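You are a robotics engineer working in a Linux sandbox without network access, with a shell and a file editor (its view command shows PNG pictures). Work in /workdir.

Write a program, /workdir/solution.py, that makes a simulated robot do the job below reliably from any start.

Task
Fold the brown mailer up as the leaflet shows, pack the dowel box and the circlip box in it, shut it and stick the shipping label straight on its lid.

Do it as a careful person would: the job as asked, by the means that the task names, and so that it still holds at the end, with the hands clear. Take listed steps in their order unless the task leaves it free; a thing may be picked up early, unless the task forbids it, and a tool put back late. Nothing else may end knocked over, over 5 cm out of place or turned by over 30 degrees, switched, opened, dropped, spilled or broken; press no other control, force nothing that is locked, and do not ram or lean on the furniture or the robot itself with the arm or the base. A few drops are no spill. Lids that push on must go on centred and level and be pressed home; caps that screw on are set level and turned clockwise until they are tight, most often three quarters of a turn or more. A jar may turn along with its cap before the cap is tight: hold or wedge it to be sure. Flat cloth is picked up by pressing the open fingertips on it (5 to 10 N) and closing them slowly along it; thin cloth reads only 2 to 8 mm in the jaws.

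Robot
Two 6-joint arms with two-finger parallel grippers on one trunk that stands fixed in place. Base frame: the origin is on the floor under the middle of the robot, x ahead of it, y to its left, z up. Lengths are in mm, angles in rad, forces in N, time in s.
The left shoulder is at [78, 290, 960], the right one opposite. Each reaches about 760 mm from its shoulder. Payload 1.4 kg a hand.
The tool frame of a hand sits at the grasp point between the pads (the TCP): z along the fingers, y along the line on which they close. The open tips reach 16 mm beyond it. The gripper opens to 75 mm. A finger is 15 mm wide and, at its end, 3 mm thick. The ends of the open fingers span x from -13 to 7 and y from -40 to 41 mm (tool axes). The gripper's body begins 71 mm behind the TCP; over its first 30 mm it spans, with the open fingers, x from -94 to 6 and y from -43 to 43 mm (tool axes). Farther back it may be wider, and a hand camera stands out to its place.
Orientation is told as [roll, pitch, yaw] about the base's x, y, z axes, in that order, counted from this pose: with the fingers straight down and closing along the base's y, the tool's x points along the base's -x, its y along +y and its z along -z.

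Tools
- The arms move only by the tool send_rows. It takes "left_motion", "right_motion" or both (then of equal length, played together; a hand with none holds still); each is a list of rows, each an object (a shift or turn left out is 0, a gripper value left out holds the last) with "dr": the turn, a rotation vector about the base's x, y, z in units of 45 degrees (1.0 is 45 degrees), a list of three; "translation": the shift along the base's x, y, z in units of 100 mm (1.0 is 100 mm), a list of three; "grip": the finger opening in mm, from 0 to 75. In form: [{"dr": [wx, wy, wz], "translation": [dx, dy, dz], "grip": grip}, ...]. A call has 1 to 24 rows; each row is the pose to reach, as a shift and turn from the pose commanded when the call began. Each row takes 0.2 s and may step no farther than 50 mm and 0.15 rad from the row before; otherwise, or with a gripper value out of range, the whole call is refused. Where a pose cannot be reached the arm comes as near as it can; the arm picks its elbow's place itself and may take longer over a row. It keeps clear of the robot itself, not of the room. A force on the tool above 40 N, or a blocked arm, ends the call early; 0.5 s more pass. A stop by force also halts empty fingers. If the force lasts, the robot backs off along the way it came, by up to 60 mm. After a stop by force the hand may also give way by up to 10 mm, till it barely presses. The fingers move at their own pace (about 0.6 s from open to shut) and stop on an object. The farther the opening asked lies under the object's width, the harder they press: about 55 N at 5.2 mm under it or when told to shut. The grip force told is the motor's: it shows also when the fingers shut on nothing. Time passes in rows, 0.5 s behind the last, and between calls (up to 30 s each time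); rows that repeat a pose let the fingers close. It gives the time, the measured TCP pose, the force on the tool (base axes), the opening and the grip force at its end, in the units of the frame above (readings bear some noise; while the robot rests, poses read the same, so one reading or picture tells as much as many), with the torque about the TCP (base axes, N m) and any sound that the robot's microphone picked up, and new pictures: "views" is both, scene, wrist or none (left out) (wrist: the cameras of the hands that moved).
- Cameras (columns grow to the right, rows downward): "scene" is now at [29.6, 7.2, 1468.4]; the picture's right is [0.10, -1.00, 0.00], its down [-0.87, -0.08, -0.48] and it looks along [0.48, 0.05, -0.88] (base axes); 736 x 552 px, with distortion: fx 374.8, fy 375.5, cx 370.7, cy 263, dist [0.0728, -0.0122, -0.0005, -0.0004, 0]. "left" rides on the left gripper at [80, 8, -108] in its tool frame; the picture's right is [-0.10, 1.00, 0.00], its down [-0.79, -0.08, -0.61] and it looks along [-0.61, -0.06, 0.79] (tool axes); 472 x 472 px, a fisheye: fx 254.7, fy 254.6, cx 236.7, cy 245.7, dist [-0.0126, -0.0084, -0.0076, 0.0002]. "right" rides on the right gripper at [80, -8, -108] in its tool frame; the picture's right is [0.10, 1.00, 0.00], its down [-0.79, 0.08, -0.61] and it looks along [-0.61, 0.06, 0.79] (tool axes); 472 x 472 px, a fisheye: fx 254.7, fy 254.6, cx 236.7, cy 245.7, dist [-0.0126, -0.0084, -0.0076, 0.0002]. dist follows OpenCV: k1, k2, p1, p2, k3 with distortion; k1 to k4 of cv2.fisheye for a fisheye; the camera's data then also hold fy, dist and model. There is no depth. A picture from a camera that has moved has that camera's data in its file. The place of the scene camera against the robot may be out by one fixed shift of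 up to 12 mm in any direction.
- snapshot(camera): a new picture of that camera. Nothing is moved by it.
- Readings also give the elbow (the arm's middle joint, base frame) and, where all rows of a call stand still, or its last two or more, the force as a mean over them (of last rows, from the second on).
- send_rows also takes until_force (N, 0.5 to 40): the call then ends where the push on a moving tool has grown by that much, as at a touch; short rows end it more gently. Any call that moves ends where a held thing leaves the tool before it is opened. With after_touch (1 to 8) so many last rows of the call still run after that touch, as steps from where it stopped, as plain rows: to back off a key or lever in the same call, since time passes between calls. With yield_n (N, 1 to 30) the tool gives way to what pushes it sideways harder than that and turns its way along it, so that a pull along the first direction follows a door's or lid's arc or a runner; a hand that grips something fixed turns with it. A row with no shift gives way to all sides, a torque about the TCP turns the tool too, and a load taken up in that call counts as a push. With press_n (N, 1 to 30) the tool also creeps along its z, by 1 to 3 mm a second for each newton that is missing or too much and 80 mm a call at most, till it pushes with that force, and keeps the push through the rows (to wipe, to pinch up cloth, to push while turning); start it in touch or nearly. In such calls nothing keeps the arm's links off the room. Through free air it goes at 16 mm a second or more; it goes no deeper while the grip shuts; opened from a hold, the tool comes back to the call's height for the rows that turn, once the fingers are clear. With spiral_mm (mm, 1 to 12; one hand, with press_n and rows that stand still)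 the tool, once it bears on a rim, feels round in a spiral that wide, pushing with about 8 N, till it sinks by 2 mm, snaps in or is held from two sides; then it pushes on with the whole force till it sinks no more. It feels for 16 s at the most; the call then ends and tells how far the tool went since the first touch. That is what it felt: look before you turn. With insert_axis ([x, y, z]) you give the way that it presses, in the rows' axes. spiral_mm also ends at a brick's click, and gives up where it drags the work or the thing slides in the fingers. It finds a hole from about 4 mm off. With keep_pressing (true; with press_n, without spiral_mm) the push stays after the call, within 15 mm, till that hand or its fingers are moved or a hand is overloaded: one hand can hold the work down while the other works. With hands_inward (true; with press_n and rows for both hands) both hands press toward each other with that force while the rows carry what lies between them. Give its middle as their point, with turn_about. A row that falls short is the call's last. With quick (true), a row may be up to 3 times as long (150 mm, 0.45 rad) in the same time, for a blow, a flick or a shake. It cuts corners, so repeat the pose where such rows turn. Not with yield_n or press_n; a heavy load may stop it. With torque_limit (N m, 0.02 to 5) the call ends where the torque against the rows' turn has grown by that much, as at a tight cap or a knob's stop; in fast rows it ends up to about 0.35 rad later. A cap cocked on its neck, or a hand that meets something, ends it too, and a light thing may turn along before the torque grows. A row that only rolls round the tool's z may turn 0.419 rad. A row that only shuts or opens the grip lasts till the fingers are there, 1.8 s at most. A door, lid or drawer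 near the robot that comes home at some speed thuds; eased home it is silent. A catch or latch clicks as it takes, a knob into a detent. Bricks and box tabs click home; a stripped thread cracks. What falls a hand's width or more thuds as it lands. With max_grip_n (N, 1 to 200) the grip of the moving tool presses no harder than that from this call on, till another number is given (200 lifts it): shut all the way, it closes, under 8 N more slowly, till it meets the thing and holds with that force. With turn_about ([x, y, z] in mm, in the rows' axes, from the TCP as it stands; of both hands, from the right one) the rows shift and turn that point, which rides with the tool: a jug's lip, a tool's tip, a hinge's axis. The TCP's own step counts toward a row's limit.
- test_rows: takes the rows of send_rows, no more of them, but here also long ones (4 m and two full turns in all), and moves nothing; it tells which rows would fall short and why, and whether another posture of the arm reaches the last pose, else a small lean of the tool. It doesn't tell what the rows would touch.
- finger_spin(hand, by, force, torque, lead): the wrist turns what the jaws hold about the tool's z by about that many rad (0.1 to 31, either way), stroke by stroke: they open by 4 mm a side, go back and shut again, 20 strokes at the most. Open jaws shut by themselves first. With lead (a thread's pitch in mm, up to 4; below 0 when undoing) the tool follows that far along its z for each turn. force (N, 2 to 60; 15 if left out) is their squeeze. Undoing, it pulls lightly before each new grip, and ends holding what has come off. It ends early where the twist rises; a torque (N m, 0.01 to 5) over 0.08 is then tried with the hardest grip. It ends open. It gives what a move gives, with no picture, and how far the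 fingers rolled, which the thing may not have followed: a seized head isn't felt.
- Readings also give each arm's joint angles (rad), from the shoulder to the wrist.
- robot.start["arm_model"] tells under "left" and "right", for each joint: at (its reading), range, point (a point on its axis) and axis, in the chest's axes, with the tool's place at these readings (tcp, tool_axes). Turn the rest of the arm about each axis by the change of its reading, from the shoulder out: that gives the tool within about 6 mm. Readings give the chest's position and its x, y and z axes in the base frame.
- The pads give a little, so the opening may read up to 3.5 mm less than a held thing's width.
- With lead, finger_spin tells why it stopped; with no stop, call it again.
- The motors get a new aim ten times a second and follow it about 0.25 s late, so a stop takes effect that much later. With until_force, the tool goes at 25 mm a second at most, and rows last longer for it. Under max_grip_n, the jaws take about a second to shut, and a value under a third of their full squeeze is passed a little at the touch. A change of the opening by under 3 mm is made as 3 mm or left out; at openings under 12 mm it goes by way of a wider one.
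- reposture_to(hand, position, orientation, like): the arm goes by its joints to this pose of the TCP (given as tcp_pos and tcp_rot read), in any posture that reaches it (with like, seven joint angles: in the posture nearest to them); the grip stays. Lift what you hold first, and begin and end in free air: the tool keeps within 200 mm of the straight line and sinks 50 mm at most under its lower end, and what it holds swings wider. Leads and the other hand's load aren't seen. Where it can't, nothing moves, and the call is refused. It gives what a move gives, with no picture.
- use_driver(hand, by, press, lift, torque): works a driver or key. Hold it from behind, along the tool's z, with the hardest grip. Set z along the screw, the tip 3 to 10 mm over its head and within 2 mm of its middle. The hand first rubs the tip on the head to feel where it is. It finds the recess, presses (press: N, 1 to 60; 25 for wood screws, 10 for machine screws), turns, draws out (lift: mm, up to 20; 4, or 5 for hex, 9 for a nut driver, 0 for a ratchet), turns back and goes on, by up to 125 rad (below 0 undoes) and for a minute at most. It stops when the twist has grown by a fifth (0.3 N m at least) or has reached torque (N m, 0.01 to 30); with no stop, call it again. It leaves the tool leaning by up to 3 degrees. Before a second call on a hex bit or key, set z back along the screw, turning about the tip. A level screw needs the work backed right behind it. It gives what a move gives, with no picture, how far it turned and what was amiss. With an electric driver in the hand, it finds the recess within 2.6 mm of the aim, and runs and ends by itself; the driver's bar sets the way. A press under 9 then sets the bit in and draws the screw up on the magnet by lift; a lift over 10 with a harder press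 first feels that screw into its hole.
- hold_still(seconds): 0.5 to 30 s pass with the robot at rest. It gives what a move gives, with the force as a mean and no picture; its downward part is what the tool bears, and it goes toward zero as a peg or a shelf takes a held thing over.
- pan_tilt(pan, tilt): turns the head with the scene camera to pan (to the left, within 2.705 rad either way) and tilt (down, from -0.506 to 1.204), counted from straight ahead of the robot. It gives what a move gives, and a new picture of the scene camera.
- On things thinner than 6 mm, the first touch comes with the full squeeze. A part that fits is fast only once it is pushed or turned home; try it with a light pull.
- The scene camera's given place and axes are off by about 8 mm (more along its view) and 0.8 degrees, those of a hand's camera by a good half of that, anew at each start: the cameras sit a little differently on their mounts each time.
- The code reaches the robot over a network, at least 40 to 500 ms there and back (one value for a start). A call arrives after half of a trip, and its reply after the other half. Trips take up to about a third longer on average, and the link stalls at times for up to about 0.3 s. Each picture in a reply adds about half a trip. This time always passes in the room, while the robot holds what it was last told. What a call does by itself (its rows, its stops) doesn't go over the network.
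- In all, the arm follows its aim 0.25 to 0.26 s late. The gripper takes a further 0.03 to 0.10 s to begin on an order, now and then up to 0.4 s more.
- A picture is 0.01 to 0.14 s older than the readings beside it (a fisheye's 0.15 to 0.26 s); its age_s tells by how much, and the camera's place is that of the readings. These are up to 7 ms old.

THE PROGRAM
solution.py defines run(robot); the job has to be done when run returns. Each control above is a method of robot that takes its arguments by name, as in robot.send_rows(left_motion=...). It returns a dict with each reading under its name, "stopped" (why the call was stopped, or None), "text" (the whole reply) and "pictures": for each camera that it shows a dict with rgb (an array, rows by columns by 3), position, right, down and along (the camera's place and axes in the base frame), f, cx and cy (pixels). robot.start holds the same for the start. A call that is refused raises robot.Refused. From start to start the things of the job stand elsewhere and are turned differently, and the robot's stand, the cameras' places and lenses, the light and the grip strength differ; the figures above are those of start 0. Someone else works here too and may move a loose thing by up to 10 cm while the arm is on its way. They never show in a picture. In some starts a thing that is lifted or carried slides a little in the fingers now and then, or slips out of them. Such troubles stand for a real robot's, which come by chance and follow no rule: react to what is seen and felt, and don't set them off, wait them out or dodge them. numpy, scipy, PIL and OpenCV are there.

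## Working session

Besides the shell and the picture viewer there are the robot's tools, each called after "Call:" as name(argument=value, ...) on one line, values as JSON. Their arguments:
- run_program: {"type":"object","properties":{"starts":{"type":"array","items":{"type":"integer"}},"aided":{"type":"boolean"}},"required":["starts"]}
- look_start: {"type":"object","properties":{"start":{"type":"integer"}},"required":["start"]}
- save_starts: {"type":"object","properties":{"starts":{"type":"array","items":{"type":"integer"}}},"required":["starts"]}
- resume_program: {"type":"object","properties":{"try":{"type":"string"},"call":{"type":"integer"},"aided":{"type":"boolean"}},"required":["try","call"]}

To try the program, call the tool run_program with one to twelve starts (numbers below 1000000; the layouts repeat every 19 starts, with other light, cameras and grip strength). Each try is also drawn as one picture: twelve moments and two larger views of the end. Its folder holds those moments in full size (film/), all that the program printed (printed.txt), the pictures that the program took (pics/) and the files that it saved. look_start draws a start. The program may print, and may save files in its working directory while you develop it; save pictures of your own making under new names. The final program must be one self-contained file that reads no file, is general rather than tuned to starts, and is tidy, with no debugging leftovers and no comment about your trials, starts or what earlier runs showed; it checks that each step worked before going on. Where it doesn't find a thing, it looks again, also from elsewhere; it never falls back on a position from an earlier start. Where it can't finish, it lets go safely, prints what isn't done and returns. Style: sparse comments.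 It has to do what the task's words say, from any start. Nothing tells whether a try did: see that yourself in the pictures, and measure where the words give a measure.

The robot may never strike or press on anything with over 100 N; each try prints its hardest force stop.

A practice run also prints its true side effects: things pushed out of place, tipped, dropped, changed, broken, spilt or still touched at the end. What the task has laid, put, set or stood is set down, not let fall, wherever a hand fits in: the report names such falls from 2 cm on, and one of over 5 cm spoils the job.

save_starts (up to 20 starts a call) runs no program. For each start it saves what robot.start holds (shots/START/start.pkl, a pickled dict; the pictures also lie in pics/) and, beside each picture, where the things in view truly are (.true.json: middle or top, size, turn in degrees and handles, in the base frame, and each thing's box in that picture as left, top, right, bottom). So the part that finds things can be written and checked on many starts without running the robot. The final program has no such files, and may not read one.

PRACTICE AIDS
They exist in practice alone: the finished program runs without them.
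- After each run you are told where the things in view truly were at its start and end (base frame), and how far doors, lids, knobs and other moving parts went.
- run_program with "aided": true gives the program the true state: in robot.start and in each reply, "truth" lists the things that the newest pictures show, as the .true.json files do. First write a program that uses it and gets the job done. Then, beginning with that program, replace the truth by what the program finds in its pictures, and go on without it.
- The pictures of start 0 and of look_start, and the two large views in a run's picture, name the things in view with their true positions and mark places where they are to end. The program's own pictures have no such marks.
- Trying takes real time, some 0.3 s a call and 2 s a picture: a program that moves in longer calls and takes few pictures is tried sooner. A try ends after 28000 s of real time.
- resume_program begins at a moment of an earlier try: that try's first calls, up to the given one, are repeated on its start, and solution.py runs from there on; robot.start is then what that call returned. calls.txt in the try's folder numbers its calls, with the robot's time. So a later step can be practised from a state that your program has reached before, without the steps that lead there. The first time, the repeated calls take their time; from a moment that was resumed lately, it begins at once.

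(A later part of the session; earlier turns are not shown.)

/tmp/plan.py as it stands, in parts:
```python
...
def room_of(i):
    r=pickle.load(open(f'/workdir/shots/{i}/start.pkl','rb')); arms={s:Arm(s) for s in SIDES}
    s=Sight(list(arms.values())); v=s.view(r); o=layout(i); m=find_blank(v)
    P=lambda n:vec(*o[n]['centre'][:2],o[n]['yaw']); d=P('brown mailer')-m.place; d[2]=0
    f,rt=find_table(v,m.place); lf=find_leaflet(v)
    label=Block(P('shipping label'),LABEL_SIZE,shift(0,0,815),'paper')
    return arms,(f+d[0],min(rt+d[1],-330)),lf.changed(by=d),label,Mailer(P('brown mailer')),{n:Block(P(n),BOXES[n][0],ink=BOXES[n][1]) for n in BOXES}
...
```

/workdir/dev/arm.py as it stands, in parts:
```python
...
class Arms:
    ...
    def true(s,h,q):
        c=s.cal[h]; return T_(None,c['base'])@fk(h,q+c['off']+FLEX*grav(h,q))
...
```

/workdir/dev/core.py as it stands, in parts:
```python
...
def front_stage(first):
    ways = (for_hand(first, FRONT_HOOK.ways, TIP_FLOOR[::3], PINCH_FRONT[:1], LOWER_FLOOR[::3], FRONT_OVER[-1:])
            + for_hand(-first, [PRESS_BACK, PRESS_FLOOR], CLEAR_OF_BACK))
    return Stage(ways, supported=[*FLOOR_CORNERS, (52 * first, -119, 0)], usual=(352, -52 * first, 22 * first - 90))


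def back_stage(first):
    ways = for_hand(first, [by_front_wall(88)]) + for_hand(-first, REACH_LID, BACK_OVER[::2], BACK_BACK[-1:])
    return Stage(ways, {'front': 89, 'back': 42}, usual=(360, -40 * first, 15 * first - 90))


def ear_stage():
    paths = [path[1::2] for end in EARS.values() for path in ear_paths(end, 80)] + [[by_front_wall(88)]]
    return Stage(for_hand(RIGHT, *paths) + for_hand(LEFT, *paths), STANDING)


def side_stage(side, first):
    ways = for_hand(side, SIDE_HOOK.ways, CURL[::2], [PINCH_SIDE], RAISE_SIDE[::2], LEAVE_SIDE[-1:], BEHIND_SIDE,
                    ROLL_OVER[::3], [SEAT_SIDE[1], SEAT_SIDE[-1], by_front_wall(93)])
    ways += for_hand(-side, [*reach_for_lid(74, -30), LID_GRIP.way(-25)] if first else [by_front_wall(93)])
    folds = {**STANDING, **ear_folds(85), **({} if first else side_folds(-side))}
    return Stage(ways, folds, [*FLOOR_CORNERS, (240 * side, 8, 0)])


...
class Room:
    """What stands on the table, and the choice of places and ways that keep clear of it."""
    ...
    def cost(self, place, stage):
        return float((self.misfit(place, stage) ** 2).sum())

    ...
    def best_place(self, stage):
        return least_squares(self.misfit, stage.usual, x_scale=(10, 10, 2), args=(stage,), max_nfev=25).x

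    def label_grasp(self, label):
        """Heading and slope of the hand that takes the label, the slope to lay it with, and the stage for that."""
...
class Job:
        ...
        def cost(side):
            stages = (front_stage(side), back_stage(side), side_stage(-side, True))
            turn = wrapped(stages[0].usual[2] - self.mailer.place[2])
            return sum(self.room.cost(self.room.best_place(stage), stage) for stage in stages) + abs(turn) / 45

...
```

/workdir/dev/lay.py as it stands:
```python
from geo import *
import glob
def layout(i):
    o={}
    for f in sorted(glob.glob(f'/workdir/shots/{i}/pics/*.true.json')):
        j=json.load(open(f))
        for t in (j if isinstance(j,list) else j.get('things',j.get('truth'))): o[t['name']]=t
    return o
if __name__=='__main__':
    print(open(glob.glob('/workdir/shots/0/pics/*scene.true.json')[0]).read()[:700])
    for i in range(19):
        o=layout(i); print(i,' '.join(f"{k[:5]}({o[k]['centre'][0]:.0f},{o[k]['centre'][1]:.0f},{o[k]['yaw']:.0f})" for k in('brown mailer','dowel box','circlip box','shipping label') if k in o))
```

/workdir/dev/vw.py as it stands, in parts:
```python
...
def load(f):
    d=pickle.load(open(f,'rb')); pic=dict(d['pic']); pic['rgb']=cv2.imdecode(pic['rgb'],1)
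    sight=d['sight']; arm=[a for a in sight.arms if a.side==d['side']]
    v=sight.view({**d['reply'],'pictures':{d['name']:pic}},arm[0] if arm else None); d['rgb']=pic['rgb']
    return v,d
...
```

```bash
cd /workdir; awk '/== 9/,/== 11/' runs/093_start11/log.txt | cut -c1-200; echo; awk '/== 6/,0' runs/093_start0/log.txt | cut -c1-260
```

```text
236 == 9 the wings t=518 real=683
238 fold_wings/take_lid L[-62.  71. 118.] lag[-3.  0.  1.] f[0. 2. 1.] g68.1 M377,10,-85 
239 fold_wings/take_lid/pinch L[-62.  71. 118.] lag[-2. -3.  1.] f[-1. -2.  2.] g2.1 M387,10,-85 lid=-3
240 fold_wings/take_lid/hold/renew_hold L[-37.  54.  62.] lag[-7.  1. -8.] f[-2.  3. 18.] g2.1 M386,11,-85 lid=1
241   fit card [388.  13. -84.] share 0.81 err 2.0,1.7,0.8  [1]
243 fold_wings/fold_wing R[116.  76. 118.] lag[ 1. -3. -6.] f[ 1. -1.  0.] g60.0 M386,11,-85 
244 fold_wings/fold_wing R[ 51.  38. 118.] lag[ 7. -4. -3.] f[ 2. -3.  0.] g18.0 M385,11,-85 rlw=151
245 fold_wings/fold_wing/pinch R[ 51.  52. 118.] lag[ 6. -4. -2.] f[ 4. -2.  0.] g5.4 M385,11,-85 rlw=172
246 fold_wings/fold_wing/hold/renew_hold R[31. 54. 62.] lag[12. -6. -7.] f[ 4. -2. 19.] g5.4 M385,11,-85 
247 fold_wings/release L[-165.   44.  160.] lag[-3. -2. -5.] f[ 1. -1. -0.] g60.0 M385,11,-85 
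248 fold_wings L[-200.   20.  190.] lag[-3. -2. -3.] f[ 1.  1. -0.] g60.0 M385,12,-85 
249   fit card [388.  13. -84.] share 0.82 err 2.6,0.8,0.7  [1]
251 fold_wings/fold_wing L[-116.   76.  128.] lag[-5. -0. -6.] f[-0.  2. -1.] g60.0 M385,12,-85 
252 fold_wings/fold_wing L[-51.  38. 128.] lag[-9. -2. -4.] f[-2. -2. -0.] g18.0 M385,12,-85 llw=141
253 fold_wings/fold_wing/pinch L[-51.  53. 128.] lag[-8. -2. -4.] f[-4. -0.  0.] g3.9 M385,12,-85 llw=172
254 fold_wings/fold_wing/hold/renew_hold L[-31.  54.  62.] lag[-11.  -4.  -9.] f[-3.  2. 14.] g3.9 M385,12,-85 
255 fold_wings/release R[165.  43. 158.] lag[ 0. -3. -1.] f[ 0.  0. -0.] g60.3 M386,11,-84 rlw=104
256   fit card [388.  13. -84.] share 0.82 err 2.3,1.8,-0.1  [1]
256 == 10 shutting the lid t=568 real=738
257 shut_lid R[ 15.  72. 203.] lag[-1. -3.  1.] f[-0.  3.  0.] g68.4 M386,11,-84 
258 shut_lid R[ 15.  23. 145.] lag[ 3. 30.  5.] f[1. 6. 6.] g34.2 M386,11,-84 tf=31
259 shut_lid R[ 15.   8. 116.] lag[ 1. 25. 13.] f[0. 3. 2.] g37.2 L[-31.  54.  62.] lag[ -7.  -7. -10.] f[-3.  1. 11.] g4.2 M385,11,-84 lid=45 tf=12
260 shut_lid L[-165.   19.  146.] lag[-3. -2. -5.] f[ 0.  0. -2.] g24.0 M383,10,-85 llw=103
262 shut_lid L[ 0. 79. 42.] lag[-4. -2. -1.] f[-1. -2. -1.] g0.0 M382,10,-85 
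263   fit card [385.  12. -85.] share 0.91 err 3.2,1.7,0.4  [1]
265 shut_lid R[  8. -25.  75.] lag[ 0. 13. 10.] f[0. 1. 4.] g49.5 L[ 0. 59. 42.] lag[-3. -4. -6.] f[-0.  0. -1.] g0.0 M355,8,-88 lid=88
266 shut_lid R[  8. -11. 110.] lag[-2.  0.  1.] f[1. 0. 1.] g49.5 L[-190.   70.  110.] lag[-2. -2. -5.] f[-0. -1.  0.] g0.0 M354,8,-88 lid=66
268 shut_lid/press/press R[  8. -31.  64.] lag[-3. -2.  1.] f[-1. -1.  7.] g0.0 M354,8,-88 lid=88
269 shut_lid/press/press R[  8. -31.  65.] lag[-2. -3. -2.] f[-0. -1. 12.] g0.0 M354,8,-88 
270 shut_lid/release R[  8. -31.  92.] lag[-3.  0. -3.] f[-0.  1. -0.] g0.0 M354,8,-88 lid=66 tf=10
272   fit card [356.  10. -88.] share 0.98 err 2.4,1.6,0.2 lid=87(66) [1]
272 == 11 taking the label t=609 real=777

129 == 6 one side t=306 real=376
131 first_side/carry R[ 89. -85.  42.] lag[-2.  3.  2.] f[-0.  2.  4.] g2.4 M356,-23,-84 
132 first_side/carry R[ 91. -89.  42.] lag[-4.  5.  2.] f[-1.  1.  3.] g2.4 M355,-24,-84 
133   fit card [361. -21. -84.] share 0.87 err 5.5,3.1,0.3  [1]
134 first_side/carry/renew_hold R[ 52. -55.  42.] lag[ 3. -1.  1.] f[ 4. -1. 15.] g2.4 M355,-25,-84 
136 first_side/take_lid L[-62. 107. 105.] lag[-2. -1. -3.] f[0. 2. 0.] g68.2 M356,-25,-84 
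137 first_side/take_lid/pinch L[-62. 107. 105.] lag[-1. -6.  3.] f[-1.  1.  2.] g2.2 M356,-25,-84 bw=71 lid=-8
138 first_side/take_lid L[-37.  54.  62.] lag[-0. -5. -3.] f[-1.  5.  3.] g2.2 M357,-25,-85 bw=93 lid=-27
139 first_side/take_lid/hold/renew_hold L[-37.  54.  62.] lag[-1.  0. -6.] f[-0.  2. 10.] g2.2 M357,-25,-85 
140 first_side/take_lid/hand_over/release R[ 52. -55.  87.] lag[ 2.  0. -2.] f[ 1.  0. -2.] g27.6 M357,-25,-85 
142   fit card [362. -22. -85.] share 0.94 err 4.8,3.0,0.1  [1]
144 first_side/raise_side/hook R[222.   8.   0.] lag[-2.  3. -0.] f[-1. -1.  7.] g36.2 M357,-25,-85 
145 first_side/raise_side/hook R[214.   8.  19.] lag[-2.  0. -2.] f[ 6.  0. -0.] g37.0 M357,-25,-85 rwt=7 riw=7
146 first_side/raise_side/hook R[214.   8.  19.] lag[-0.  0.  0.] f[ 7. -0.  0.] g37.2 M357,-25,-85 
147 first_side/raise_side R[178. -10.  30.] lag[ 4.  0. -1.] f[5. 1. 1.] g36.7 M357,-25,-85 rwt=21 riw=24
148 first_side/raise_side/pinch R[172. -10.  38.] lag[2. 2. 0.] f[-1. -0. -0.] g2.2 M357,-25,-85 rwt=27 row=7
149 first_side/raise_side R[ 83. -10.  91.] lag[-1.  1.  7.] f[ 3. -1.  3.] g2.2 M357,-25,-85 rwt=6 riw=-1 row=90 rbe=90 bw=86 lid=-19
150 first_side/raise_side R[185. -10. 128.] lag[-0.  1.  3.] f[ 0. -0.  1.] g61.9 M357,-25,-85 rwt=11 riw=8 row=43
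151   fit card [362. -21. -85.] share 0.88 err 4.6,4.0,-0.0 bw=89(87) lid=-24(-21) [1]
152 first_side/latch_side/renew_hold L[-37.  54.  62.] lag[-5.  2. -7.] f[-1.  1.  9.] g2.2 M356,-25,-85 lid=-22
154 first_side/latch_side/roll_side R[ 42. -10.  66.] lag[ 7. -1. -3.] f[ 2. -1.  2.] g55.2 M356,-25,-85 rwt=75 riw=18 row=90
155 first_side/latch_side/roll_side R[46.  2. 40.] lag[-1. -1.  4.] f[-0.  0.  1.] g47.3 M356,-25,-85 rwt=98
156 first_side/latch_side/roll_side R[66. 20. 26.] lag[ 0. -1.  4.] f[ 0. -2.  2.] g29.0 M357,-25,-85 riw=53
157 !! stopped in row 8 (right hand): the held thing left the tool; the commanded pose is now the measured one
159 !! stopped in row 8 (right hand): the force on the tool passed its limit at 41 N (the readings are from after the stop); the commanded pose is now the measured one
159 first_side/latch_side/seat_side R[87. 22.  7.] lag[-0.  8. 25.] f[ 2. -1.  4.] g9.8 M364,-22,-84 rwt=68 riw=112
159 FAILED a hand was stopped: stopped in row 8 (right hand): the force on the tool passed its limit at 41 N (the readings are from after the stop); the commanded pose is now the measured one
```

```bash
cd /workdir; for r in 13 7 9; do echo "--- $r"; awk '/== 9/,/== 11/' runs/093_start$r/log.txt | grep -v "fit" | cut -c1-180; done
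```

```text
--- 13
272 == 9 the wings t=700 real=818
274 fold_wings/take_lid L[-62.  74. 117.] lag[-1.  0. -0.] f[1. 1. 1.] g68.3 M398,8,-90 
275 fold_wings/take_lid/pinch L[-62.  74. 117.] lag[ 1. -2.  2.] f[0. 0. 1.] g2.0 M409,7,-90 lid=-8
276 fold_wings/take_lid/hold/renew_hold L[-37.  54.  62.] lag[-3.  3. -8.] f[-0.  3. 15.] g2.0 M408,8,-89 lid=0
279 fold_wings/fold_wing R[116.  76. 118.] lag[ 2. -2. -6.] f[ 0. -3.  0.] g60.1 M408,8,-89 
280 fold_wings/fold_wing R[ 51.  38. 118.] lag[10. -5. -3.] f[ 2. -3. -0.] g17.8 M407,9,-90 rlw=149
281 fold_wings/fold_wing/pinch R[ 51.  52. 118.] lag[10. -5. -4.] f[ 3. -3.  0.] g5.0 M407,9,-90 rlw=172
282 fold_wings/fold_wing/hold/renew_hold R[31. 54. 62.] lag[ 15.  -8. -11.] f[ 3. -1. 19.] g5.0 M407,9,-90 
283 fold_wings/release L[-165.   44.  160.] lag[ 0. -3. -2.] f[ 1. -2.  0.] g60.1 M407,9,-90 
284 fold_wings L[-200.   20.  190.] lag[-1. -1. -1.] f[1. 1. 0.] g60.1 M407,10,-90 
287 fold_wings/fold_wing L[-116.   76.  128.] lag[-2. -1. -6.] f[-1.  1. -1.] g60.1 M407,10,-90 
288 fold_wings/fold_wing L[-51.  38. 128.] lag[-9. -1. -2.] f[-3. -3. -0.] g18.5 M407,10,-91 llw=137
289 fold_wings/fold_wing/pinch L[-51.  53. 128.] lag[-9. -1. -3.] f[-5. -1.  0.] g4.0 M407,10,-91 llw=172
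290 fold_wings/fold_wing/hold/renew_hold L[-31.  54.  62.] lag[-12.  -3.  -9.] f[-5.  2. 13.] g4.0 M407,10,-90 
291 fold_wings/release R[165.  43. 158.] lag[ 1. -1. -6.] f[-1. -1.  0.] g59.7 M409,8,-88 rlw=104
292 == 10 shutting the lid t=757 real=894
293 shut_lid R[ 15.  72. 203.] lag[ 3. -1. -1.] f[ 1. -3. -1.] g67.7 M409,8,-88 
294 shut_lid R[ 15.  23. 145.] lag[ 7. -8. -1.] f[ 2. -1.  8.] g38.3 M410,6,-87 lid=5 tf=116
295 shut_lid R[ 15.   8. 116.] lag[ 7. -2.  0.] f[ 1. -2.  3.] g36.6 L[-31.  54.  62.] lag[-9. -4. -8.] f[-3.  0. 11.] g4.0 M412,5,-86 lid=44 tf=110
296 shut_lid L[-165.   19.  146.] lag[ 0. -3. -4.] f[ 2. -2.  0.] g22.4 M417,6,-86 llw=103
298 shut_lid L[ 0. 79. 42.] lag[-2. -1.  1.] f[-0. -1.  0.] g0.0 M417,6,-86 tf=108
300 shut_lid R[  8. -25.  75.] lag[ 8. -5. -8.] f[-0.  0.  2.] g50.2 L[ 0. 59. 42.] lag[-1. -2. -4.] f[ 0.  1. -0.] g0.0 M408,6,-88 lid=85 tf=94
301 shut_lid R[  8. -11. 110.] lag[ 2. -2. -2.] f[ 1. -1. -0.] g49.8 L[-190.   70.  110.] lag[ 1. -4. -6.] f[1. 2. 0.] g0.0 M408,6,-88 
303 shut_lid/press/press R[  7. -31.  64.] lag[ 2. -3. -5.] f[-0.  1.  6.] g0.0 M408,6,-88 lid=91 tf=88
304 shut_lid/press/press R[  7. -31.  61.] lag[ 3. -2. -4.] f[-1. -0. 12.] g0.0 M408,6,-88 
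305 shut_lid/release R[  7. -31.  92.] lag[ 2. -2. -5.] f[-1.  1.  0.] g0.0 M408,6,-88 
307 == 11 taking the label t=804 real=946
--- 7
239 == 9 the wings t=562 real=716
241 fold_wings/take_lid L[-62.  73. 117.] lag[-2. -3. -5.] f[ 0.  2. -0.] g68.4 M415,-4,-96 
242 fold_wings/take_lid/pinch L[-62.  73. 117.] lag[-1. -6. -4.] f[ 0. -1.  0.] g2.2 M420,-5,-97 lid=-8
243 fold_wings/take_lid/hold/renew_hold L[-37.  54.  62.] lag[ -6.  -3. -13.] f[ 0.  3. 17.] g2.2 M418,-4,-96 lid=-1
246 fold_wings/fold_wing R[116.  76. 118.] lag[3. 1. 1.] f[-0. -0. -1.] g60.0 M418,-4,-96 
247 fold_wings/fold_wing R[ 51.  38. 118.] lag[11. -4. -3.] f[ 3. -2.  0.] g18.2 M417,-3,-96 rlw=147
248 fold_wings/fold_wing/pinch R[ 51.  52. 118.] lag[ 9. -4. -4.] f[ 2. -2.  1.] g4.8 M417,-3,-97 rlw=172
249 fold_wings/fold_wing/hold/renew_hold R[31. 54. 62.] lag[ 12.  -9. -10.] f[ 2. -0. 20.] g4.8 M417,-3,-97 
250 fold_wings/release L[-165.   44.  160.] lag[-1. -4. -2.] f[ 1. -2. -1.] g60.0 M417,-3,-97 
251 fold_wings L[-200.   20.  190.] lag[ 1. -4. -5.] f[-0.  4.  1.] g60.0 M417,-2,-97 
254 fold_wings/fold_wing L[-116.   76.  128.] lag[-3. -3. -7.] f[-1.  2. -0.] g60.0 M417,-2,-97 
255 fold_wings/fold_wing L[-51.  38. 128.] lag[-9. -3. -5.] f[-2. -3.  0.] g18.0 M416,-2,-97 llw=139
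256 fold_wings/fold_wing/pinch L[-51.  52. 128.] lag[-9. -4. -4.] f[-4. -1.  1.] g3.8 M415,-2,-96 llw=172
257 fold_wings/fold_wing/hold/renew_hold L[-31.  54.  62.] lag[-12.  -6. -10.] f[-4.  0. 13.] g3.6 M415,-2,-96 
258 fold_wings/release R[165.  42. 158.] lag[ 0. -3. -7.] f[ 0. -1. -1.] g60.0 M417,-4,-94 rlw=104
259 == 10 shutting the lid t=615 real=774
260 shut_lid R[ 15.  72. 203.] lag[ 6. -2. -2.] f[ 1. -3. -0.] g67.9 M417,-4,-94 
261 shut_lid R[ 15.  23. 145.] lag[ 6. -5.  1.] f[2. 2. 9.] g35.5 M418,-6,-93 z745 t4 bw=90 lid=9 tf=116
262 shut_lid R[ 15.   8. 116.] lag[ 5. -0. -1.] f[ 1. -0.  2.] g35.8 L[-31.  54.  62.] lag[-7. -2. -9.] f[-2.  1. 10.] g3.6 M421,-8,-91 lid=44
263 shut_lid L[-165.   19.  146.] lag[-1. -6. -4.] f[ 1. -0.  0.] g24.5 M424,-8,-91 llw=103
265 shut_lid L[ 0. 79. 42.] lag[-2. -2.  2.] f[-1. -1.  0.] g0.0 M424,-7,-91 
267 !! stopped in row 9 (right hand): the held thing left the tool; the commanded pose is now the measured one
268 shut_lid R[  8. -25.  75.] lag[2. 9. 5.] f[0. 2. 4.] g50.2 L[-0. 59. 42.] lag[-3. -3. -1.] f[-1. -2.  0.] g0.0 M415,-6,-92 lid=73 tf=101
269 shut_lid R[  8. -11. 110.] lag[ 1. -2. -1.] f[ 1. -3. -0.] g50.4 L[-190.   70.  110.] lag[ 2. -6. -5.] f[ 1. -3. -1.] g0.0 M413,-6,-93 
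271 shut_lid/press/press R[  8. -31.  64.] lag[ 2. -2. -4.] f[-0.  1.  6.] g0.0 M413,-7,-93 lid=91 tf=88
272 shut_lid/press/press R[  8. -31.  61.] lag[ 2. -2. -1.] f[-0.  0. 13.] g0.0 M413,-7,-93 
273 shut_lid/release R[  8. -31.  92.] lag[ 3. -0. -5.] f[-1.  2.  0.] g0.0 M413,-7,-93 
275 == 11 taking the label t=659 real=816
--- 9
240 == 9 the wings t=588 real=696
242 fold_wings/take_lid L[-62.  75. 116.] lag[-5. -1. -5.] f[-1.  1.  0.] g67.5 M403,-12,-94 
243 fold_wings/take_lid/pinch L[-62.  75. 116.] lag[-3. -4. -1.] f[-0. -0.  0.] g2.4 M410,-15,-95 lid=-9
244 fold_wings/take_lid/hold/renew_hold L[-37.  54.  62.] lag[ -8.   2. -10.] f[-1.  1. 18.] g2.4 M409,-15,-94 lid=-0
247 fold_wings/fold_wing R[116.  76. 118.] lag[1. 1. 0.] f[0. 1. 0.] g59.8 M409,-15,-94 
248 fold_wings/fold_wing R[ 51.  38. 118.] lag[ 8. -4. -3.] f[ 3. -2.  0.] g18.0 M408,-15,-95 rlw=150
249 fold_wings/fold_wing/pinch R[ 51.  52. 118.] lag[ 7. -4. -3.] f[ 3. -2. -0.] g5.4 M408,-15,-95 rlw=172
250 fold_wings/fold_wing/hold/renew_hold R[31. 54. 62.] lag[ 12.  -8. -10.] f[ 4.  0. 21.] g5.3 M408,-15,-95 
251 fold_wings/release L[-165.   44.  160.] lag[-4. -1.  0.] f[-0. -3. -1.] g60.4 M408,-14,-95 
252 fold_wings L[-200.   20.  190.] lag[-2. -1. -3.] f[0. 3. 1.] g60.4 M408,-14,-95 
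255 fold_wings/fold_wing L[-116.   76.  128.] lag[-3. -1. -6.] f[-1.  2. -1.] g60.4 M408,-14,-95 
256 fold_wings/fold_wing L[-51.  38. 128.] lag[-13.   0.  -3.] f[-2. -1. -1.] g18.2 M408,-14,-95 llw=130
257 fold_wings/fold_wing/pinch L[-51.  53. 128.] lag[-13.  -0.  -4.] f[-4. -1.  0.] g3.2 M407,-14,-95 llw=172
258 fold_wings/fold_wing L[-165.   43.  168.] lag[-1. -2.  2.] f[ 1.  0. -1.] g60.4 M408,-14,-95 llw=93
261 fold_wings/fold_wing L[-116.   76.  128.] lag[-5. -2. -8.] f[-1.  1. -0.] g60.4 M408,-13,-95 
262 fold_wings/fold_wing L[-51.  38. 128.] lag[-7. -1. -0.] f[-3.  2. -1.] g17.2 M407,-13,-95 llw=145
263 fold_wings/fold_wing/pinch L[-51.  52. 128.] lag[-8. -3. -0.] f[-3. -0.  1.] g4.1 M406,-13,-95 llw=172
264 fold_wings/fold_wing/hold/renew_hold L[-31.  54.  62.] lag[-10.  -3.  -4.] f[-4.  1. 15.] g4.1 M406,-13,-95 
265 fold_wings/release R[165.  42. 158.] lag[ 1. -3. -5.] f[-0. -2. -1.] g60.4 M407,-14,-94 rlw=104
266 == 10 shutting the lid t=654 real=766
267 shut_lid R[ 15.  72. 203.] lag[ 3. -2.  1.] f[ 1. -4. -2.] g68.3 M407,-15,-94 
268 shut_lid R[ 15.  23. 145.] lag[ 5. -4. -4.] f[1. 0. 6.] g38.1 M410,-15,-93 z752 t11 bw=90 lid=19 tf=116
269 shut_lid R[ 15.   8. 116.] lag[ 5. -0. -0.] f[ 1. -2.  4.] g35.0 L[-31.  54.  62.] lag[-7. -4. -8.] f[-2. -0. 11.] g3.9 M411,-17,-91 lid=45
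270 shut_lid L[-165.   19.  146.] lag[-3. -4. -4.] f[ 1. -1.  0.] g24.8 M414,-17,-92 llw=103
272 shut_lid L[ 0. 79. 42.] lag[-3. -4. -0.] f[-2. -4.  0.] g0.0 M414,-17,-92 
274 shut_lid R[  8. -25.  75.] lag[2. 8. 6.] f[-0.  2.  4.] g50.3 L[ 0. 59. 42.] lag[-2. -1. -4.] f[ 1.  0. -0.] g0.0 M406,-13,-94 lid=72 tf=102
275 shut_lid R[  8. -11. 110.] lag[-0. -2. -2.] f[ 0. -1. -1.] g50.5 L[-190.   70.  110.] lag[-2. -2. -4.] f[ 1. -3. -1.] g0.0 M404,-13,-94 
277 shut_lid/press/press R[  7. -31.  64.] lag[ 0. -4. -4.] f[-1. -0.  7.] g0.0 M404,-13,-94 lid=91 tf=88
278 shut_lid/press/press R[  7. -31.  65.] lag[ 2. -5. -6.] f[-1.  1. 10.] g0.0 M404,-13,-94 
279 shut_lid/release R[  7. -31.  92.] lag[-1. -2. -3.] f[-0. -0. -0.] g0.0 M404,-13,-94 
281 == 11 taking the label t=698 real=807
```

```bash
cd /workdir; awk '/== 6/,/== 8/' runs/093_start13/log.txt | grep -v "raise_side" | cut -c1-170; grep -h "==" runs/093_start{9,7}/log.txt | tr '\n' ';'
```

```text
159 == 6 one side t=400 real=482
161 first_side/carry R[ 80. -80.  42.] lag[-2.  3. -0.] f[-1. -0.  2.] g2.6 M371,-18,-85 
162 first_side/carry R[ 81. -83.  42.] lag[-2.  3.  0.] f[-1.  2.  1.] g2.6 M368,-20,-85 
163   fit card [360. -20. -85.] share 0.99 err -7.5,-0.0,0.1  [1]
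164 first_side/carry/renew_hold R[ 52. -55.  42.] lag[ 1. -1. -1.] f[-0.  0. 14.] g2.6 M369,-20,-85 
166 first_side/take_lid L[-62. 108. 103.] lag[-1.  1. -3.] f[-0.  2. -1.] g68.3 M369,-20,-85 
167 first_side/take_lid/pinch L[-62. 108. 103.] lag[-1. -6.  2.] f[-1.  1.  2.] g2.3 M369,-20,-85 lid=-8 bw=70
168 first_side/take_lid L[-37.  54.  62.] lag[-1. -8. -5.] f[-1.  6.  3.] g2.0 M369,-20,-85 lid=-28 bw=93
169 first_side/take_lid/hold/renew_hold L[-37.  54.  62.] lag[-3. -3. -9.] f[-0.  1.  9.] g2.0 M369,-20,-85 
170 first_side/take_lid/hand_over/release R[ 52. -55.  87.] lag[ 1. -1. -2.] f[-0. -1. -1.] g27.4 M369,-20,-85 
172   fit card [361. -20. -85.] share 0.94 err -7.8,-0.1,-0.4  [1]
181   fit card [361. -19. -85.] share 0.93 err -7.4,-0.2,0.5 bw=93(91) lid=-31(-26) [1]
182 first_side/latch_side/renew_hold L[-37.  54.  62.] lag[-4. -3. -9.] f[-0.  1.  9.] g2.0 M368,-19,-86 
184 first_side/latch_side/roll_side R[ 42. -10.  66.] lag[10. -2. -3.] f[ 2. -0.  4.] g54.8 M368,-19,-86 riw=23 rwt=70 row=90 lid=-28
185 first_side/latch_side/roll_side R[46.  2. 40.] lag[-1. -2.  4.] f[ 1. -1.  3.] g46.9 M368,-19,-86 riw=44 rwt=74
186 first_side/latch_side/roll_side R[66. 20. 26.] lag[ 0. -3.  4.] f[ 1. -2.  2.] g27.4 M368,-19,-86 riw=54 rwt=99
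188 first_side/latch_side/seat_side R[87. 22.  7.] lag[-2.  6.  6.] f[ 1. -2. 15.] g13.9 M373,-19,-84 riw=105 rwt=69
189 !! stopped in row 18 (right hand): the held thing left the tool; the commanded pose is now the measured one
191 first_side/latch_side/seat_side R[87. 22.  7.] lag[-0. -3.  1.] f[ 2. -2. 20.] g12.9 M370,-18,-85 riw=108
193 !! stopped in row 6 (right hand): the held thing left the tool; the commanded pose is now the measured one
194 first_side/latch_side/seat_side R[87. 22.  7.] lag[-1. -4.  2.] f[ 1. -2. 22.] g12.9 M370,-18,-85 
196 !! heard: click, click
196 first_side/latch_side/seat_side R[87. 22.  7.] lag[ 1. -6. -1.] f[-0. -1. 18.] g12.5 M370,-18,-85 riw=90 rwt=90
197 first_side/latch_side/seat_side R[85. -0. 95.] lag[ 2. -2. -3.] f[ 1.  0. -1.] g25.7 M370,-18,-85 
199   fit card [362. -19. -85.] share 0.98 err -8.0,-1.0,0.3 bw=94(91) lid=-33(-27) [1]
199   fit card [362. -19. -85.] share 0.98 err -8.2,-0.6,0.2 row=89(90) rwt=46(89) riw=91(90) rbe=90(90) rfe=90(90) bw=94(91) lid=-32(-27) [1]
199 == 7 the other side t=520 real=642
201 second_side/take_front R[ 52. -52.  42.] lag[2. 2. 1.] f[0. 0. 1.] g33.7 M369,-18,-85 
202 second_side/take_front/pinch R[ 52. -52.  42.] lag[ 2. -2. -0.] f[ 2. -2.  3.] g2.6 M369,-18,-85 
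203 ond_side/take_front/hold_front/hold/renew_hold R[ 52. -52.  42.] lag[ 3. -3. -2.] f[ 1. -2. 14.] g2.6 M369,-18,-85 
204 second_side/take_front/hand_over/release L[-165.   86.  156.] lag[ 2. -1. -4.] f[0. 1. 0.] g60.1 M369,-18,-85 
206   fit card [361. -18. -85.] share 0.69 err -8.1,-0.5,0.3  [1]
208 second_side/carry R[ 30. -36.  42.] lag[ 1.  1. -0.] f[ 1. -1. -0.] g2.6 M390,3,-88 
209 second_side/carry R[ 30. -37.  42.] lag[-0.  3.  0.] f[ 1.  0. -0.] g2.6 M389,5,-88 
210   fit card [381.   4. -88.] share 0.68 err -8.1,-0.8,-0.1  [1]
211 second_side/carry/renew_hold R[ 52. -52.  42.] lag[ 4. -1. -3.] f[ 1. -2. 12.] g2.6 M390,5,-88 
220   fit card [382.   5. -87.] share 0.94 err -7.7,-1.3,-0.2 bw=94(91) lid=-34(-26) [1]
221 second_side/latch_side/renew_hold R[ 52. -52.  42.] lag[ 3. -3. -3.] f[ 1. -2. 12.] g2.6 M390,6,-87 
223 second_side/latch_side/roll_side L[-42. -10.  66.] lag[-10.  -3.  -8.] f[-2. -0.  2.] g55.4 M390,6,-87 liw=13 lwt=87
224 second_side/latch_side/roll_side L[-46.   2.  40.] lag[ 1. -4.  2.] f[-1. -1.  2.] g47.2 M390,6,-87 liw=20 lwt=99
225 second_side/latch_side/roll_side L[-66.  20.  26.] lag[ 1. -2.  3.] f[-1. -2.  3.] g29.0 M394,5,-88 liw=54
227 second_side/latch_side/seat_side L[-87.  22.   7.] lag[4. 5. 4.] f[ 0. -2. 18.] g13.2 M398,3,-89 liw=107 lwt=69
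228 !! stopped in row 14 (left hand): the held thing left the tool; the commanded pose is now the measured one
229 !! heard: click, click
230 second_side/latch_side/seat_side L[-87.  22.   7.] lag[-1. -2.  1.] f[ 1.  1. 16.] g12.5 M395,5,-87 liw=94 lwt=86
231 second_side/latch_side/seat_side L[-85.   0.  95.] lag[-1. -3. -4.] f[-0. -1. -0.] g26.4 M395,5,-87 
233   fit card [387.   5. -87.] share 0.98 err -7.7,0.4,0.0 bw=96(91) lid=-38(-26) [1]
233   fit card [387.   5. -87.] share 0.98 err -7.6,-0.4,0.4 low=89(90) lwt=30(85) liw=91(94) lbe=90(90) lfe=90(90) bw=95(91) lid=-36(-26) [1]
233 == 8 packing t=614 real=758
0 == 0 finding the things t=0 real=0;23 == 1 making room t=33 real=57;35 == 2 bringing the mailer within reach t=76 real=85;54 == 3 the front wall t=114 real=129;81 == 4 the back wall t=186 real=204;90 == 5 the ears t=216 real=246;126 == 6 one side t=305 real=368;166 == 7 the other side t=418 real=525;197 == 8 packing t=496 real=630;240 == 9 the wings t=588 real=696;266 == 10 shutting the lid t=654 real=766;281 == 11 taking the label t=698 real=807;291 == 12 sticking the label on t=719 real=823;0 == 0 finding the things t=0 real=0;23 == 1 making room t=32 real=65;34 == 2 bringing the mailer within reach t=72 real=95;49 == 3 the front wall t=97 real=123;83 == 4 the back wall t=184 real=222;97 == 5 the ears t=222 real=281;133 == 6 one side t=309 real=413;167 == 7 the other side t=392 real=540;201 == 8 packing t=480 real=660;239 == 9 the wings t=562 real=716;259 == 10 shutting the lid t=615 real=774;275 == 11 taking the label t=659 real=816;285 == 12 sticking the label on t=678 real=831;
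```

```bash
cd /workdir; cat dev/dry2.py; cat /tmp/plan.py; ls shots | head -30
```

```text
# kinematic dry run of the real program: dry2.py layout...
import sys,os; sys.path.insert(0,'/workdir/dev'); sys.path.insert(0,'/tmp')
import pickle,inspect,time,numpy as np
import core
from core import *
from plan import room_of
from scipy.spatial import cKDTree
class Refused(Exception): pass
def where(): return '/'.join(f.function for f in inspect.stack(0)[::-1] if f.filename.endswith('core.py') and f.function not in('move','send','call','<lambda>','<listcomp>','<dictcomp>'))[-50:]
def dense(P):
    n=len(P); i=np.arange(n); return np.vstack([P]+[(P+P[(i+k)%n])/2 for k in (1,2,n//2,n//3)])
class Fake:
    Refused=Refused
    def __init__(s,i):
        s.start=pickle.load(open(f'/workdir/shots/{i}/start.pkl','rb')); s.t=0; s.n=0; s.pics=0
        s.arms={a.name:a for a in (Arm(1),Arm(-1))}; s.cmd={h:a.read_pose(s.start) for h,a in s.arms.items()}; s.g={h:75 for h in s.arms}; s.job=None; s.seen=set()
    def reply(s):
        r=dict(stopped=None,text='click' if 'seat_side' in where() else '',time_s=s.t,pictures={})
        for h,a in s.arms.items():
            T=s.cmd[h]; q=a.solve(T); e=a.side
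            r.update({h+'_tcp_pos':T[:3,3],h+'_tcp_rot':Rotation.from_matrix(T[:3,:3]@DOWN).as_euler('xyz'),h+'_force':np.zeros(3),h+'_finger_gap':s.g[h],h+'_joint angles':[e*q[0],q[1],0,q[2],q[3],np.pi/2-e*q[4],-e*q[5]]})
        return r
    def snapshot(s,camera): s.n+=1; s.pics+=1; return s.reply()
    def pan_tilt(s,**k): s.n+=1; s.pics+=1; s.t+=1; return s.reply()
    def reposture_to(s,**k): s.n+=1; return s.reply()
    def hold_still(s,seconds): s.n+=1; s.t+=seconds; return s.reply()
    def send_rows(s,left_motion=None,right_motion=None,**k):
        s.n+=1; C=dict(s.cmd); rows={h:m for h,m in(('left',left_motion),('right',right_motion)) if m}; N=len(next(iter(rows.values()))); s.t+=.2*N+.5; worst=99; card=99; low=999; plate=99; jr=99; leaf=feed=99
        wh=where(); tree=None
        assert N<=24 and len({len(m) for m in rows.values()})==1
        for i in range(N):
            for h,m in rows.items():
                T=frame(rotation(np.array(m[i]['dr'])*np.pi/4)@C[h][:3,:3],C[h][:3,3]+np.array(m[i]['translation'])*100); P=s.cmd[h]
                d=difference(P,T); assert np.linalg.norm(d[:3])<=50 and np.linalg.norm(d[3:])<=.15,(where(),d)
                s.cmd[h]=T; s.g[h]=m[i].get('grip',s.g[h]); q=s.arms[h].solve(T)
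                if joint_room(q)<jr: jr=joint_room(q); jw=(h,int(np.minimum(q-LOWEST,HIGHEST-q).argmin()))
            if (i%2==0 or i==N-1) and not s.job.body.holds.get(99):
                cl={}
                for h,a in s.arms.items():
                    hold=s.job.body.holds.get(a.side)
                    q=a.solve(hold.pose) if hold else a.true_joints(a.solve(s.cmd[h]))
                    cl[h]=np.vstack([dense(p) for p in a.solids(q,s.g[h])[:-1]])
                    if h in rows:
                        plate=min(plate,CHEST_PLATE.distance(cl[h]).min())
                        if s.job.room and wh.endswith('travel') and a.side not in s.job.body.holds and 'drag' not in wh and 'press' not in wh and 'hook' not in wh:
                            if tree is None: tree=cKDTree(np.vstack([np.vstack([o.mean(0)+(o-o.mean(0))*t for t in np.linspace(.1,1,10)]) for o in s.job.mailer.outlines(1)]))
                            card=min(card,tree.query(cl[h])[0].min())
                        if s.job.room: leaf=min(leaf,s.job.room.leaflet.distance(cl[h]).min()); feed=min(feed,s.job.room.feeder.distance(cl[h]).min())
                worst=min(worst,cKDTree(cl['left']).query(cl['right'])[0].min())
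        o=''
        if worst<20: o+=f' hands {worst:.0f}'
        if card<12: o+=f' card {card:.0f}'
        if plate<18: o+=f' plate {plate:.0f}'
        if jr<2: o+=f' joint {jw} {jr:.0f}'
        if leaf<15: o+=f' leaf {leaf:.0f}'
        if feed<15 and 'take_label' not in where(): o+=f' feeder {feed:.0f}'
        if o: print('  ',s.n,where(),o)
        return s.reply()
def go(i):
    f=Fake(i); job=f.job=Job(f); arms,table,lf,label,m,boxes=room_of(i)
    Job.view=lambda self,side=None: self.body.call('snapshot',camera='scene')
    def look(self,doubts=(),reach=10,choices=()): self.view(); self.fold(choices[0] if choices else {})
    Job.look=look
    def pinch(self,side,ways,layers=None): self.move(side,ways,wait=3); return True
    Job.pinch=pinch; Job.holds_box=lambda self,n: True
    Body.lag=lambda *a: np.zeros(3)
    Sight.learn=lambda self,v,b:b; Sight.count=lambda *a:9
    core.find_blank=lambda v:m; core.find_label=lambda *a:label; core.find_table=lambda *a:table; core.find_leaflet=lambda v:lf
    def fb(self,name,view):
        b=self.boxes.get(name,boxes[name])
        if 'pick_box' in where(): 
            d=b.place[:2]-arms[1].base[:2]; b=b.changed(by=(*(d/np.linalg.norm(d)*490-d),0))
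        return b
    Job.find_box=fb
    core.search=lambda v,s,*a:(s,1); core.fit_shape=lambda v,s,*a,**k:(s,1)
    t0=time.time(); o=''
    for k,(name,step) in enumerate(job.steps()):
        t=f.t; step(); o+=f' {k}:{f.t-t:.0f}'
    print(i,'first',job.first,'lab',job.label_grasp[:3],o,'| calls',f.n,'pics',f.pics,'t',round(f.t),'cpu',round(time.time()-t0))
if __name__=='__main__':
    for i in sys.argv[1:]: go(int(i))
import sys; sys.path.insert(0,'/workdir/dev')
import pickle,numpy as np,cv2,time
from core import *
from lay import layout
np.set_printoptions(precision=0,suppress=True,linewidth=200)
def room_of(i):
    r=pickle.load(open(f'/workdir/shots/{i}/start.pkl','rb')); arms={s:Arm(s) for s in SIDES}
    s=Sight(list(arms.values())); v=s.view(r); o=layout(i); m=find_blank(v)
    P=lambda n:vec(*o[n]['centre'][:2],o[n]['yaw']); d=P('brown mailer')-m.place; d[2]=0
    f,rt=find_table(v,m.place); lf=find_leaflet(v)
    label=Block(P('shipping label'),LABEL_SIZE,shift(0,0,815),'paper')
    return arms,(f+d[0],min(rt+d[1],-330)),lf.changed(by=d),label,Mailer(P('brown mailer')),{n:Block(P(n),BOXES[n][0],ink=BOXES[n][1]) for n in BOXES}
if __name__=='__main__':
  for i in map(int,sys.argv[1:]) if sys.argv[1:] else range(19):
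    t=time.time(); arms,table,lf,label,m,boxes=room_of(i); R=Room(arms,table,lf,label)
    out=f'{i} f{table[0]:.0f} lf{lf.place-[75,0,0]}'
    for n,st in (('cR',crease_stage(1)),('cL',crease_stage(-1)),('ear',ear_stage()),('sR1',side_stage(1,1)),('sL1',side_stage(-1,1))):
        p=R.best_place(st); out+=f' {n}{p}{R.cost(p,st):.0f}'
    h,take,lay,st=R.label_grasp(label); p=R.best_place(st)
    ts=(R.strain(for_hand(LEFT,[w.placed(label.frame) for w in taking_label(h,take)]),[lf])**2).sum()
    print(out,'lab',h,take,lay,round(ts),p,round(R.cost(p,st)),'box',[round(R.grasp_cost(R.turned_for_grasp(b),[])) for b in boxes.values()],round(time.time()-t))
0
1
10
11
12
13
14
15
16
17
18
2
3
4
5
6
7
8
9
```

```bash
cd /workdir; cat > /tmp/pl2.py <<'E'
import sys; sys.path.insert(0,'/tmp')
from plan import *
for i in map(int,sys.argv[1:]):
    arms,table,lf,label,m,boxes=room_of(i); R=Room(arms,table,lf,label)
    out=f'{i} front{table[0]:.0f} right{table[1]:.0f} leaf{lf.place-[75,0,0]} w{lf.size[1]:.0f} feeder{R.feeder.place}'
    for first in (1,-1):
        out+=f'\n    first {first}:'
        for n,st in (('F',front_stage(first)),('B',back_stage(first)),('E',ear_stage()),('S1',side_stage(-first,True)),('S2',side_stage(first,False))):
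            p=R.best_place(st); out+=f' {n}{p}{R.cost(p,st):.0f}'
    h,take,lay,st=R.label_grasp(label); p=R.best_place(st)
    print(out,'\n    lab',h,take,lay,p,round(R.cost(p,st)))
E
python /tmp/pl2.py 6 17 4 12 1 15; python - <<'E'
import cv2,numpy as np
ims=[cv2.imread(f'/workdir/shots/{i}/pics/000_scene.png') if __import__('os').path.exists(f'/workdir/shots/{i}/pics/000_scene.png') else None for i in (6,17,4,12)]
print([None if i is None else i.shape for i in ims])
import glob; print(glob.glob('/workdir/shots/6/*'),glob.glob('/workdir/shots/6/*/*'))
cv2.imwrite('/tmp/a.png',np.vstack([np.hstack(ims[:2]),np.hstack(ims[2:])]))
E
```

```text
6 front209 right-450 leaf[673.   7.  -7.] w226 feeder[408. 316. -53.]
    first 1: F[368. -52. -68.]0 B[360. -40. -75.]7 E[390. -77. -91.]2 S1[ 358.  -72. -107.]5 S2[380.   0. -90.]0
    first -1: F[ 370.   -6. -112.]1 B[ 336.   -7. -104.]1 E[390. -77. -91.]2 S1[358. -22. -83.]1 S2[362. -78. -89.]2 
    lab 40 30 38 [388. -24. -96.] 3
17 front208 right-330 leaf[ 652. -220.   -5.] w92 feeder[524. 192. -66.]
    first 1: F[348. -78. -63.]27 B[346. -46. -74.]22 E[357. -47. -86.]1 S1[332.  21. -93.]36 S2[371.  -4. -90.]0
    first -1: F[373. -40. -93.]7 B[ 343.   36. -106.]41 E[357. -47. -86.]1 S1[355. -22. -84.]6 S2[344.  13. -89.]37 
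    lab -40 28 38 [ 358.  -70. -100.] 9
4 front206 right-497 leaf[ 641. -195.   -4.] w104 feeder[474. 207. -74.]
    first 1: F[352. -93. -60.]3 B[361. -43. -75.]22 E[360. -83. -80.]4 S1[330.  58. -93.]140 S2[380.   0. -90.]0
    first -1: F[ 359.  -97. -103.]17 B[300.  -5. -98.]2 E[360. -83. -80.]4 S1[357. -96. -89.]3 S2[376.  20. -80.]154 
    lab 20 26 38 [374. -56. -96.] 12
12 front237 right-444 leaf[ 733. -224.    2.] w104 feeder[412. 282. -91.]
    first 1: F[368. -52. -68.]0 B[360. -56. -76.]8 E[365. -95. -90.]3 S1[ 348.  -80. -108.]5 S2[380.  -2. -90.]0
    first -1: F[ 370.  -18. -110.]2 B[ 358.  -19. -106.]1 E[365. -95. -90.]3 S1[358. -28. -84.]1 S2[378. -89. -93.]2 
    lab 20 40 30 [401. -22. -95.] 5
1 front235 right-535 leaf[733. -72.  -1.] w408 feeder[549. 240. -90.]
    first 1: F[368. -52. -68.]0 B[338. -75. -75.]1 E[376. -21. -91.]0 S1[341.  72. -91.]4 S2[380.   0. -90.]0
    first -1: F[ 371.   43. -100.]2 B[ 354.   40. -104.]0 E[376. -21. -91.]0 S1[353. -19. -84.]1 S2[363.  -0. -85.]4 
    lab 10 26 30 [408. -21. -92.] 6
15 front284 right-443 leaf[ 769. -120.   -3.] w288 feeder[560. 251. -91.]
    first 1: F[403. -54. -73.]1 B[390. -84. -66.]2 E[378.  -9. -90.]0 S1[356. 114. -90.]6 S2[380.   0. -90.]0
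    first -1: F[ 411.  -36. -100.]7 B[ 374.   43. -102.]2 E[378.  -9. -90.]0 S1[368. -48. -85.]1 S2[367.   3. -85.]0 
    lab 10 26 30 [408. -10. -93.] 6
[(552, 736, 3), (552, 736, 3), (552, 736, 3), (552, 736, 3)]
['/workdir/shots/6/start.pkl', '/workdir/shots/6/pics'] ['/workdir/shots/6/pics/000_scene.png', '/workdir/shots/6/pics/000_left.json', '/workdir/shots/6/pics/000_left.png', '/workdir/shots/6/pics/000_scene.json', '/workdir/shots/6/pics/000_scene.true.json', '/workdir/shots/6/pics/000_right.true.json', '/workdir/shots/6/pics/000_right.png', '/workdir/shots/6/pics/000_left.true.json', '/workdir/shots/6/pics/000_right.json']
```

View /tmp/a.png

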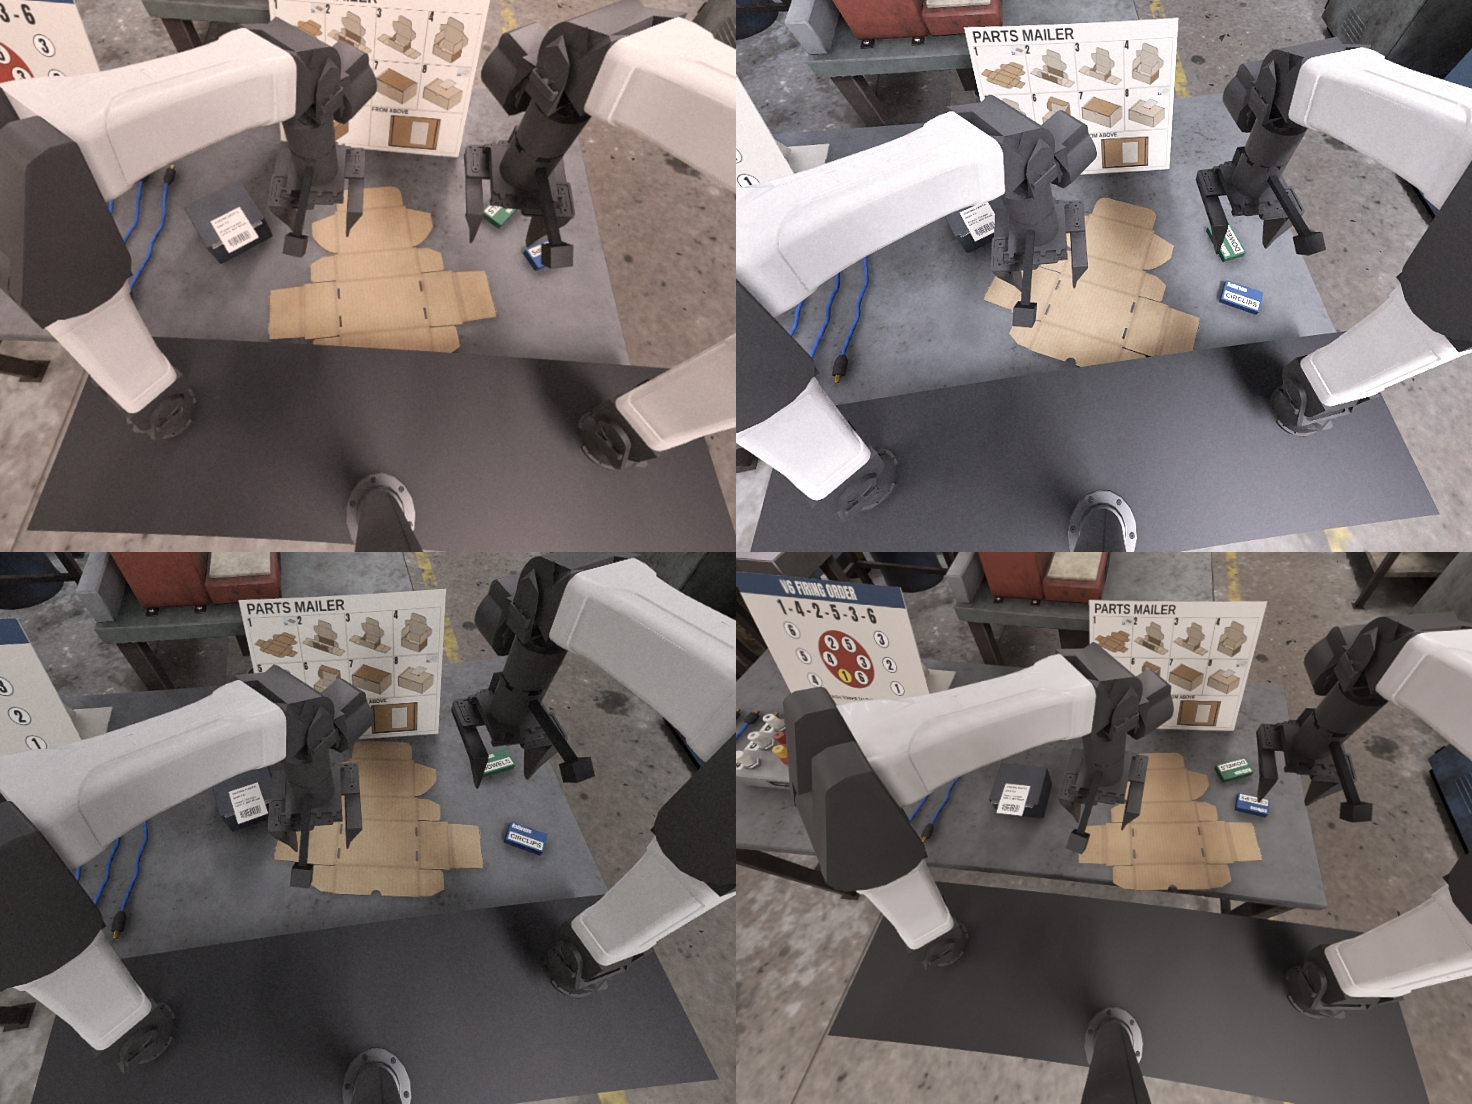

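```bash
cd /workdir; python - <<'E'
import json
print({t['name'] for t in json.load(open('/workdir/shots/4/pics/000_scene.true.json')) if 'mailer' not in t['name']} if isinstance(json.load(open('/workdir/shots/4/pics/000_scene.true.json')),list) else json.load(open('/workdir/shots/4/pics/000_scene.true.json')).keys())
E
python - <<'E'
import sys; sys.path.insert(0,'/workdir/dev')
import pickle,glob
from core import *
for d in sorted(glob.glob('/workdir/runs/09*'))+sorted(glob.glob('/workdir/runs/088*')):
    try: j=pickle.load(open(d+'/state01.pkl','rb'))['job']
    except Exception as e: continue
    r=j.room; print(d[-11:],r.front,r.right,np.round(r.leaflet.place),round(r.leaflet.size[1]),np.round(r.feeder.place),j.first,j.label_grasp[:3])
E
```

```text
dict_keys(['time_s', 'things'])
/093_start0 203.54693597673474 -382.2879837663719 [717.   2.   2.] 416 [542. 346. -60.] -1 (10, 26, 38)
093_start11 286.20059112256075 -435.07672135078917 [829. -63.   1.] 416 [607. 288. -69.] -1 (10, 26, 38)
093_start13 226.336386417205 -438.58633000203554 [777. -52.  -2.] 420 [617. 283. -64.] -1 (10, 26, 38)
/093_start2 290.2301859181021 -395.6704130556224 [821. -16.  -2.] 420 [544. 395. -97.] 1 (10, 26, 30)
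/093_start7 328.58047757414477 -436.70281788199236 [ 858. -132.  -11.] 420 [ 673.  202. -105.] 1 (10, 26, 30)
/093_start9 292.89014254712305 -491.00361895863523 [829. -95.   4.] 417 [ 678.  224. -110.] 1 (10, 26, 30)
088_start16 293.476306314325 -386.74708848274605 [845.   4.   3.] 416 [ 552.  358. -109.] 1 (10, 26, 30)
088_start17 197.35467849758027 -490.04758968232943 [715. -60.  -4.] 413 [517. 190. -67.] -1 (-40, 30, 38)
/088_start4 204.35095649482213 -488.81903907019995 [721. -42.  -3.] 420 [473. 206. -75.] -1 (0, 26, 38)
/088_start5 344.1657881674788 -337.8512682383242 [891.  86.   4.] 417 [ 602.  450. -122.] -1 (30, 26, 30)
/088_start7 328.704624306115 -436.2975186992769 [ 856. -130.  -11.] 415 [ 673.  203. -105.] 1 (10, 26, 30)
/088_start9 292.67676193907226 -491.05275950338563 [829. -95.   4.] 417 [ 679.  224. -110.] 1 (10, 26, 30)
```

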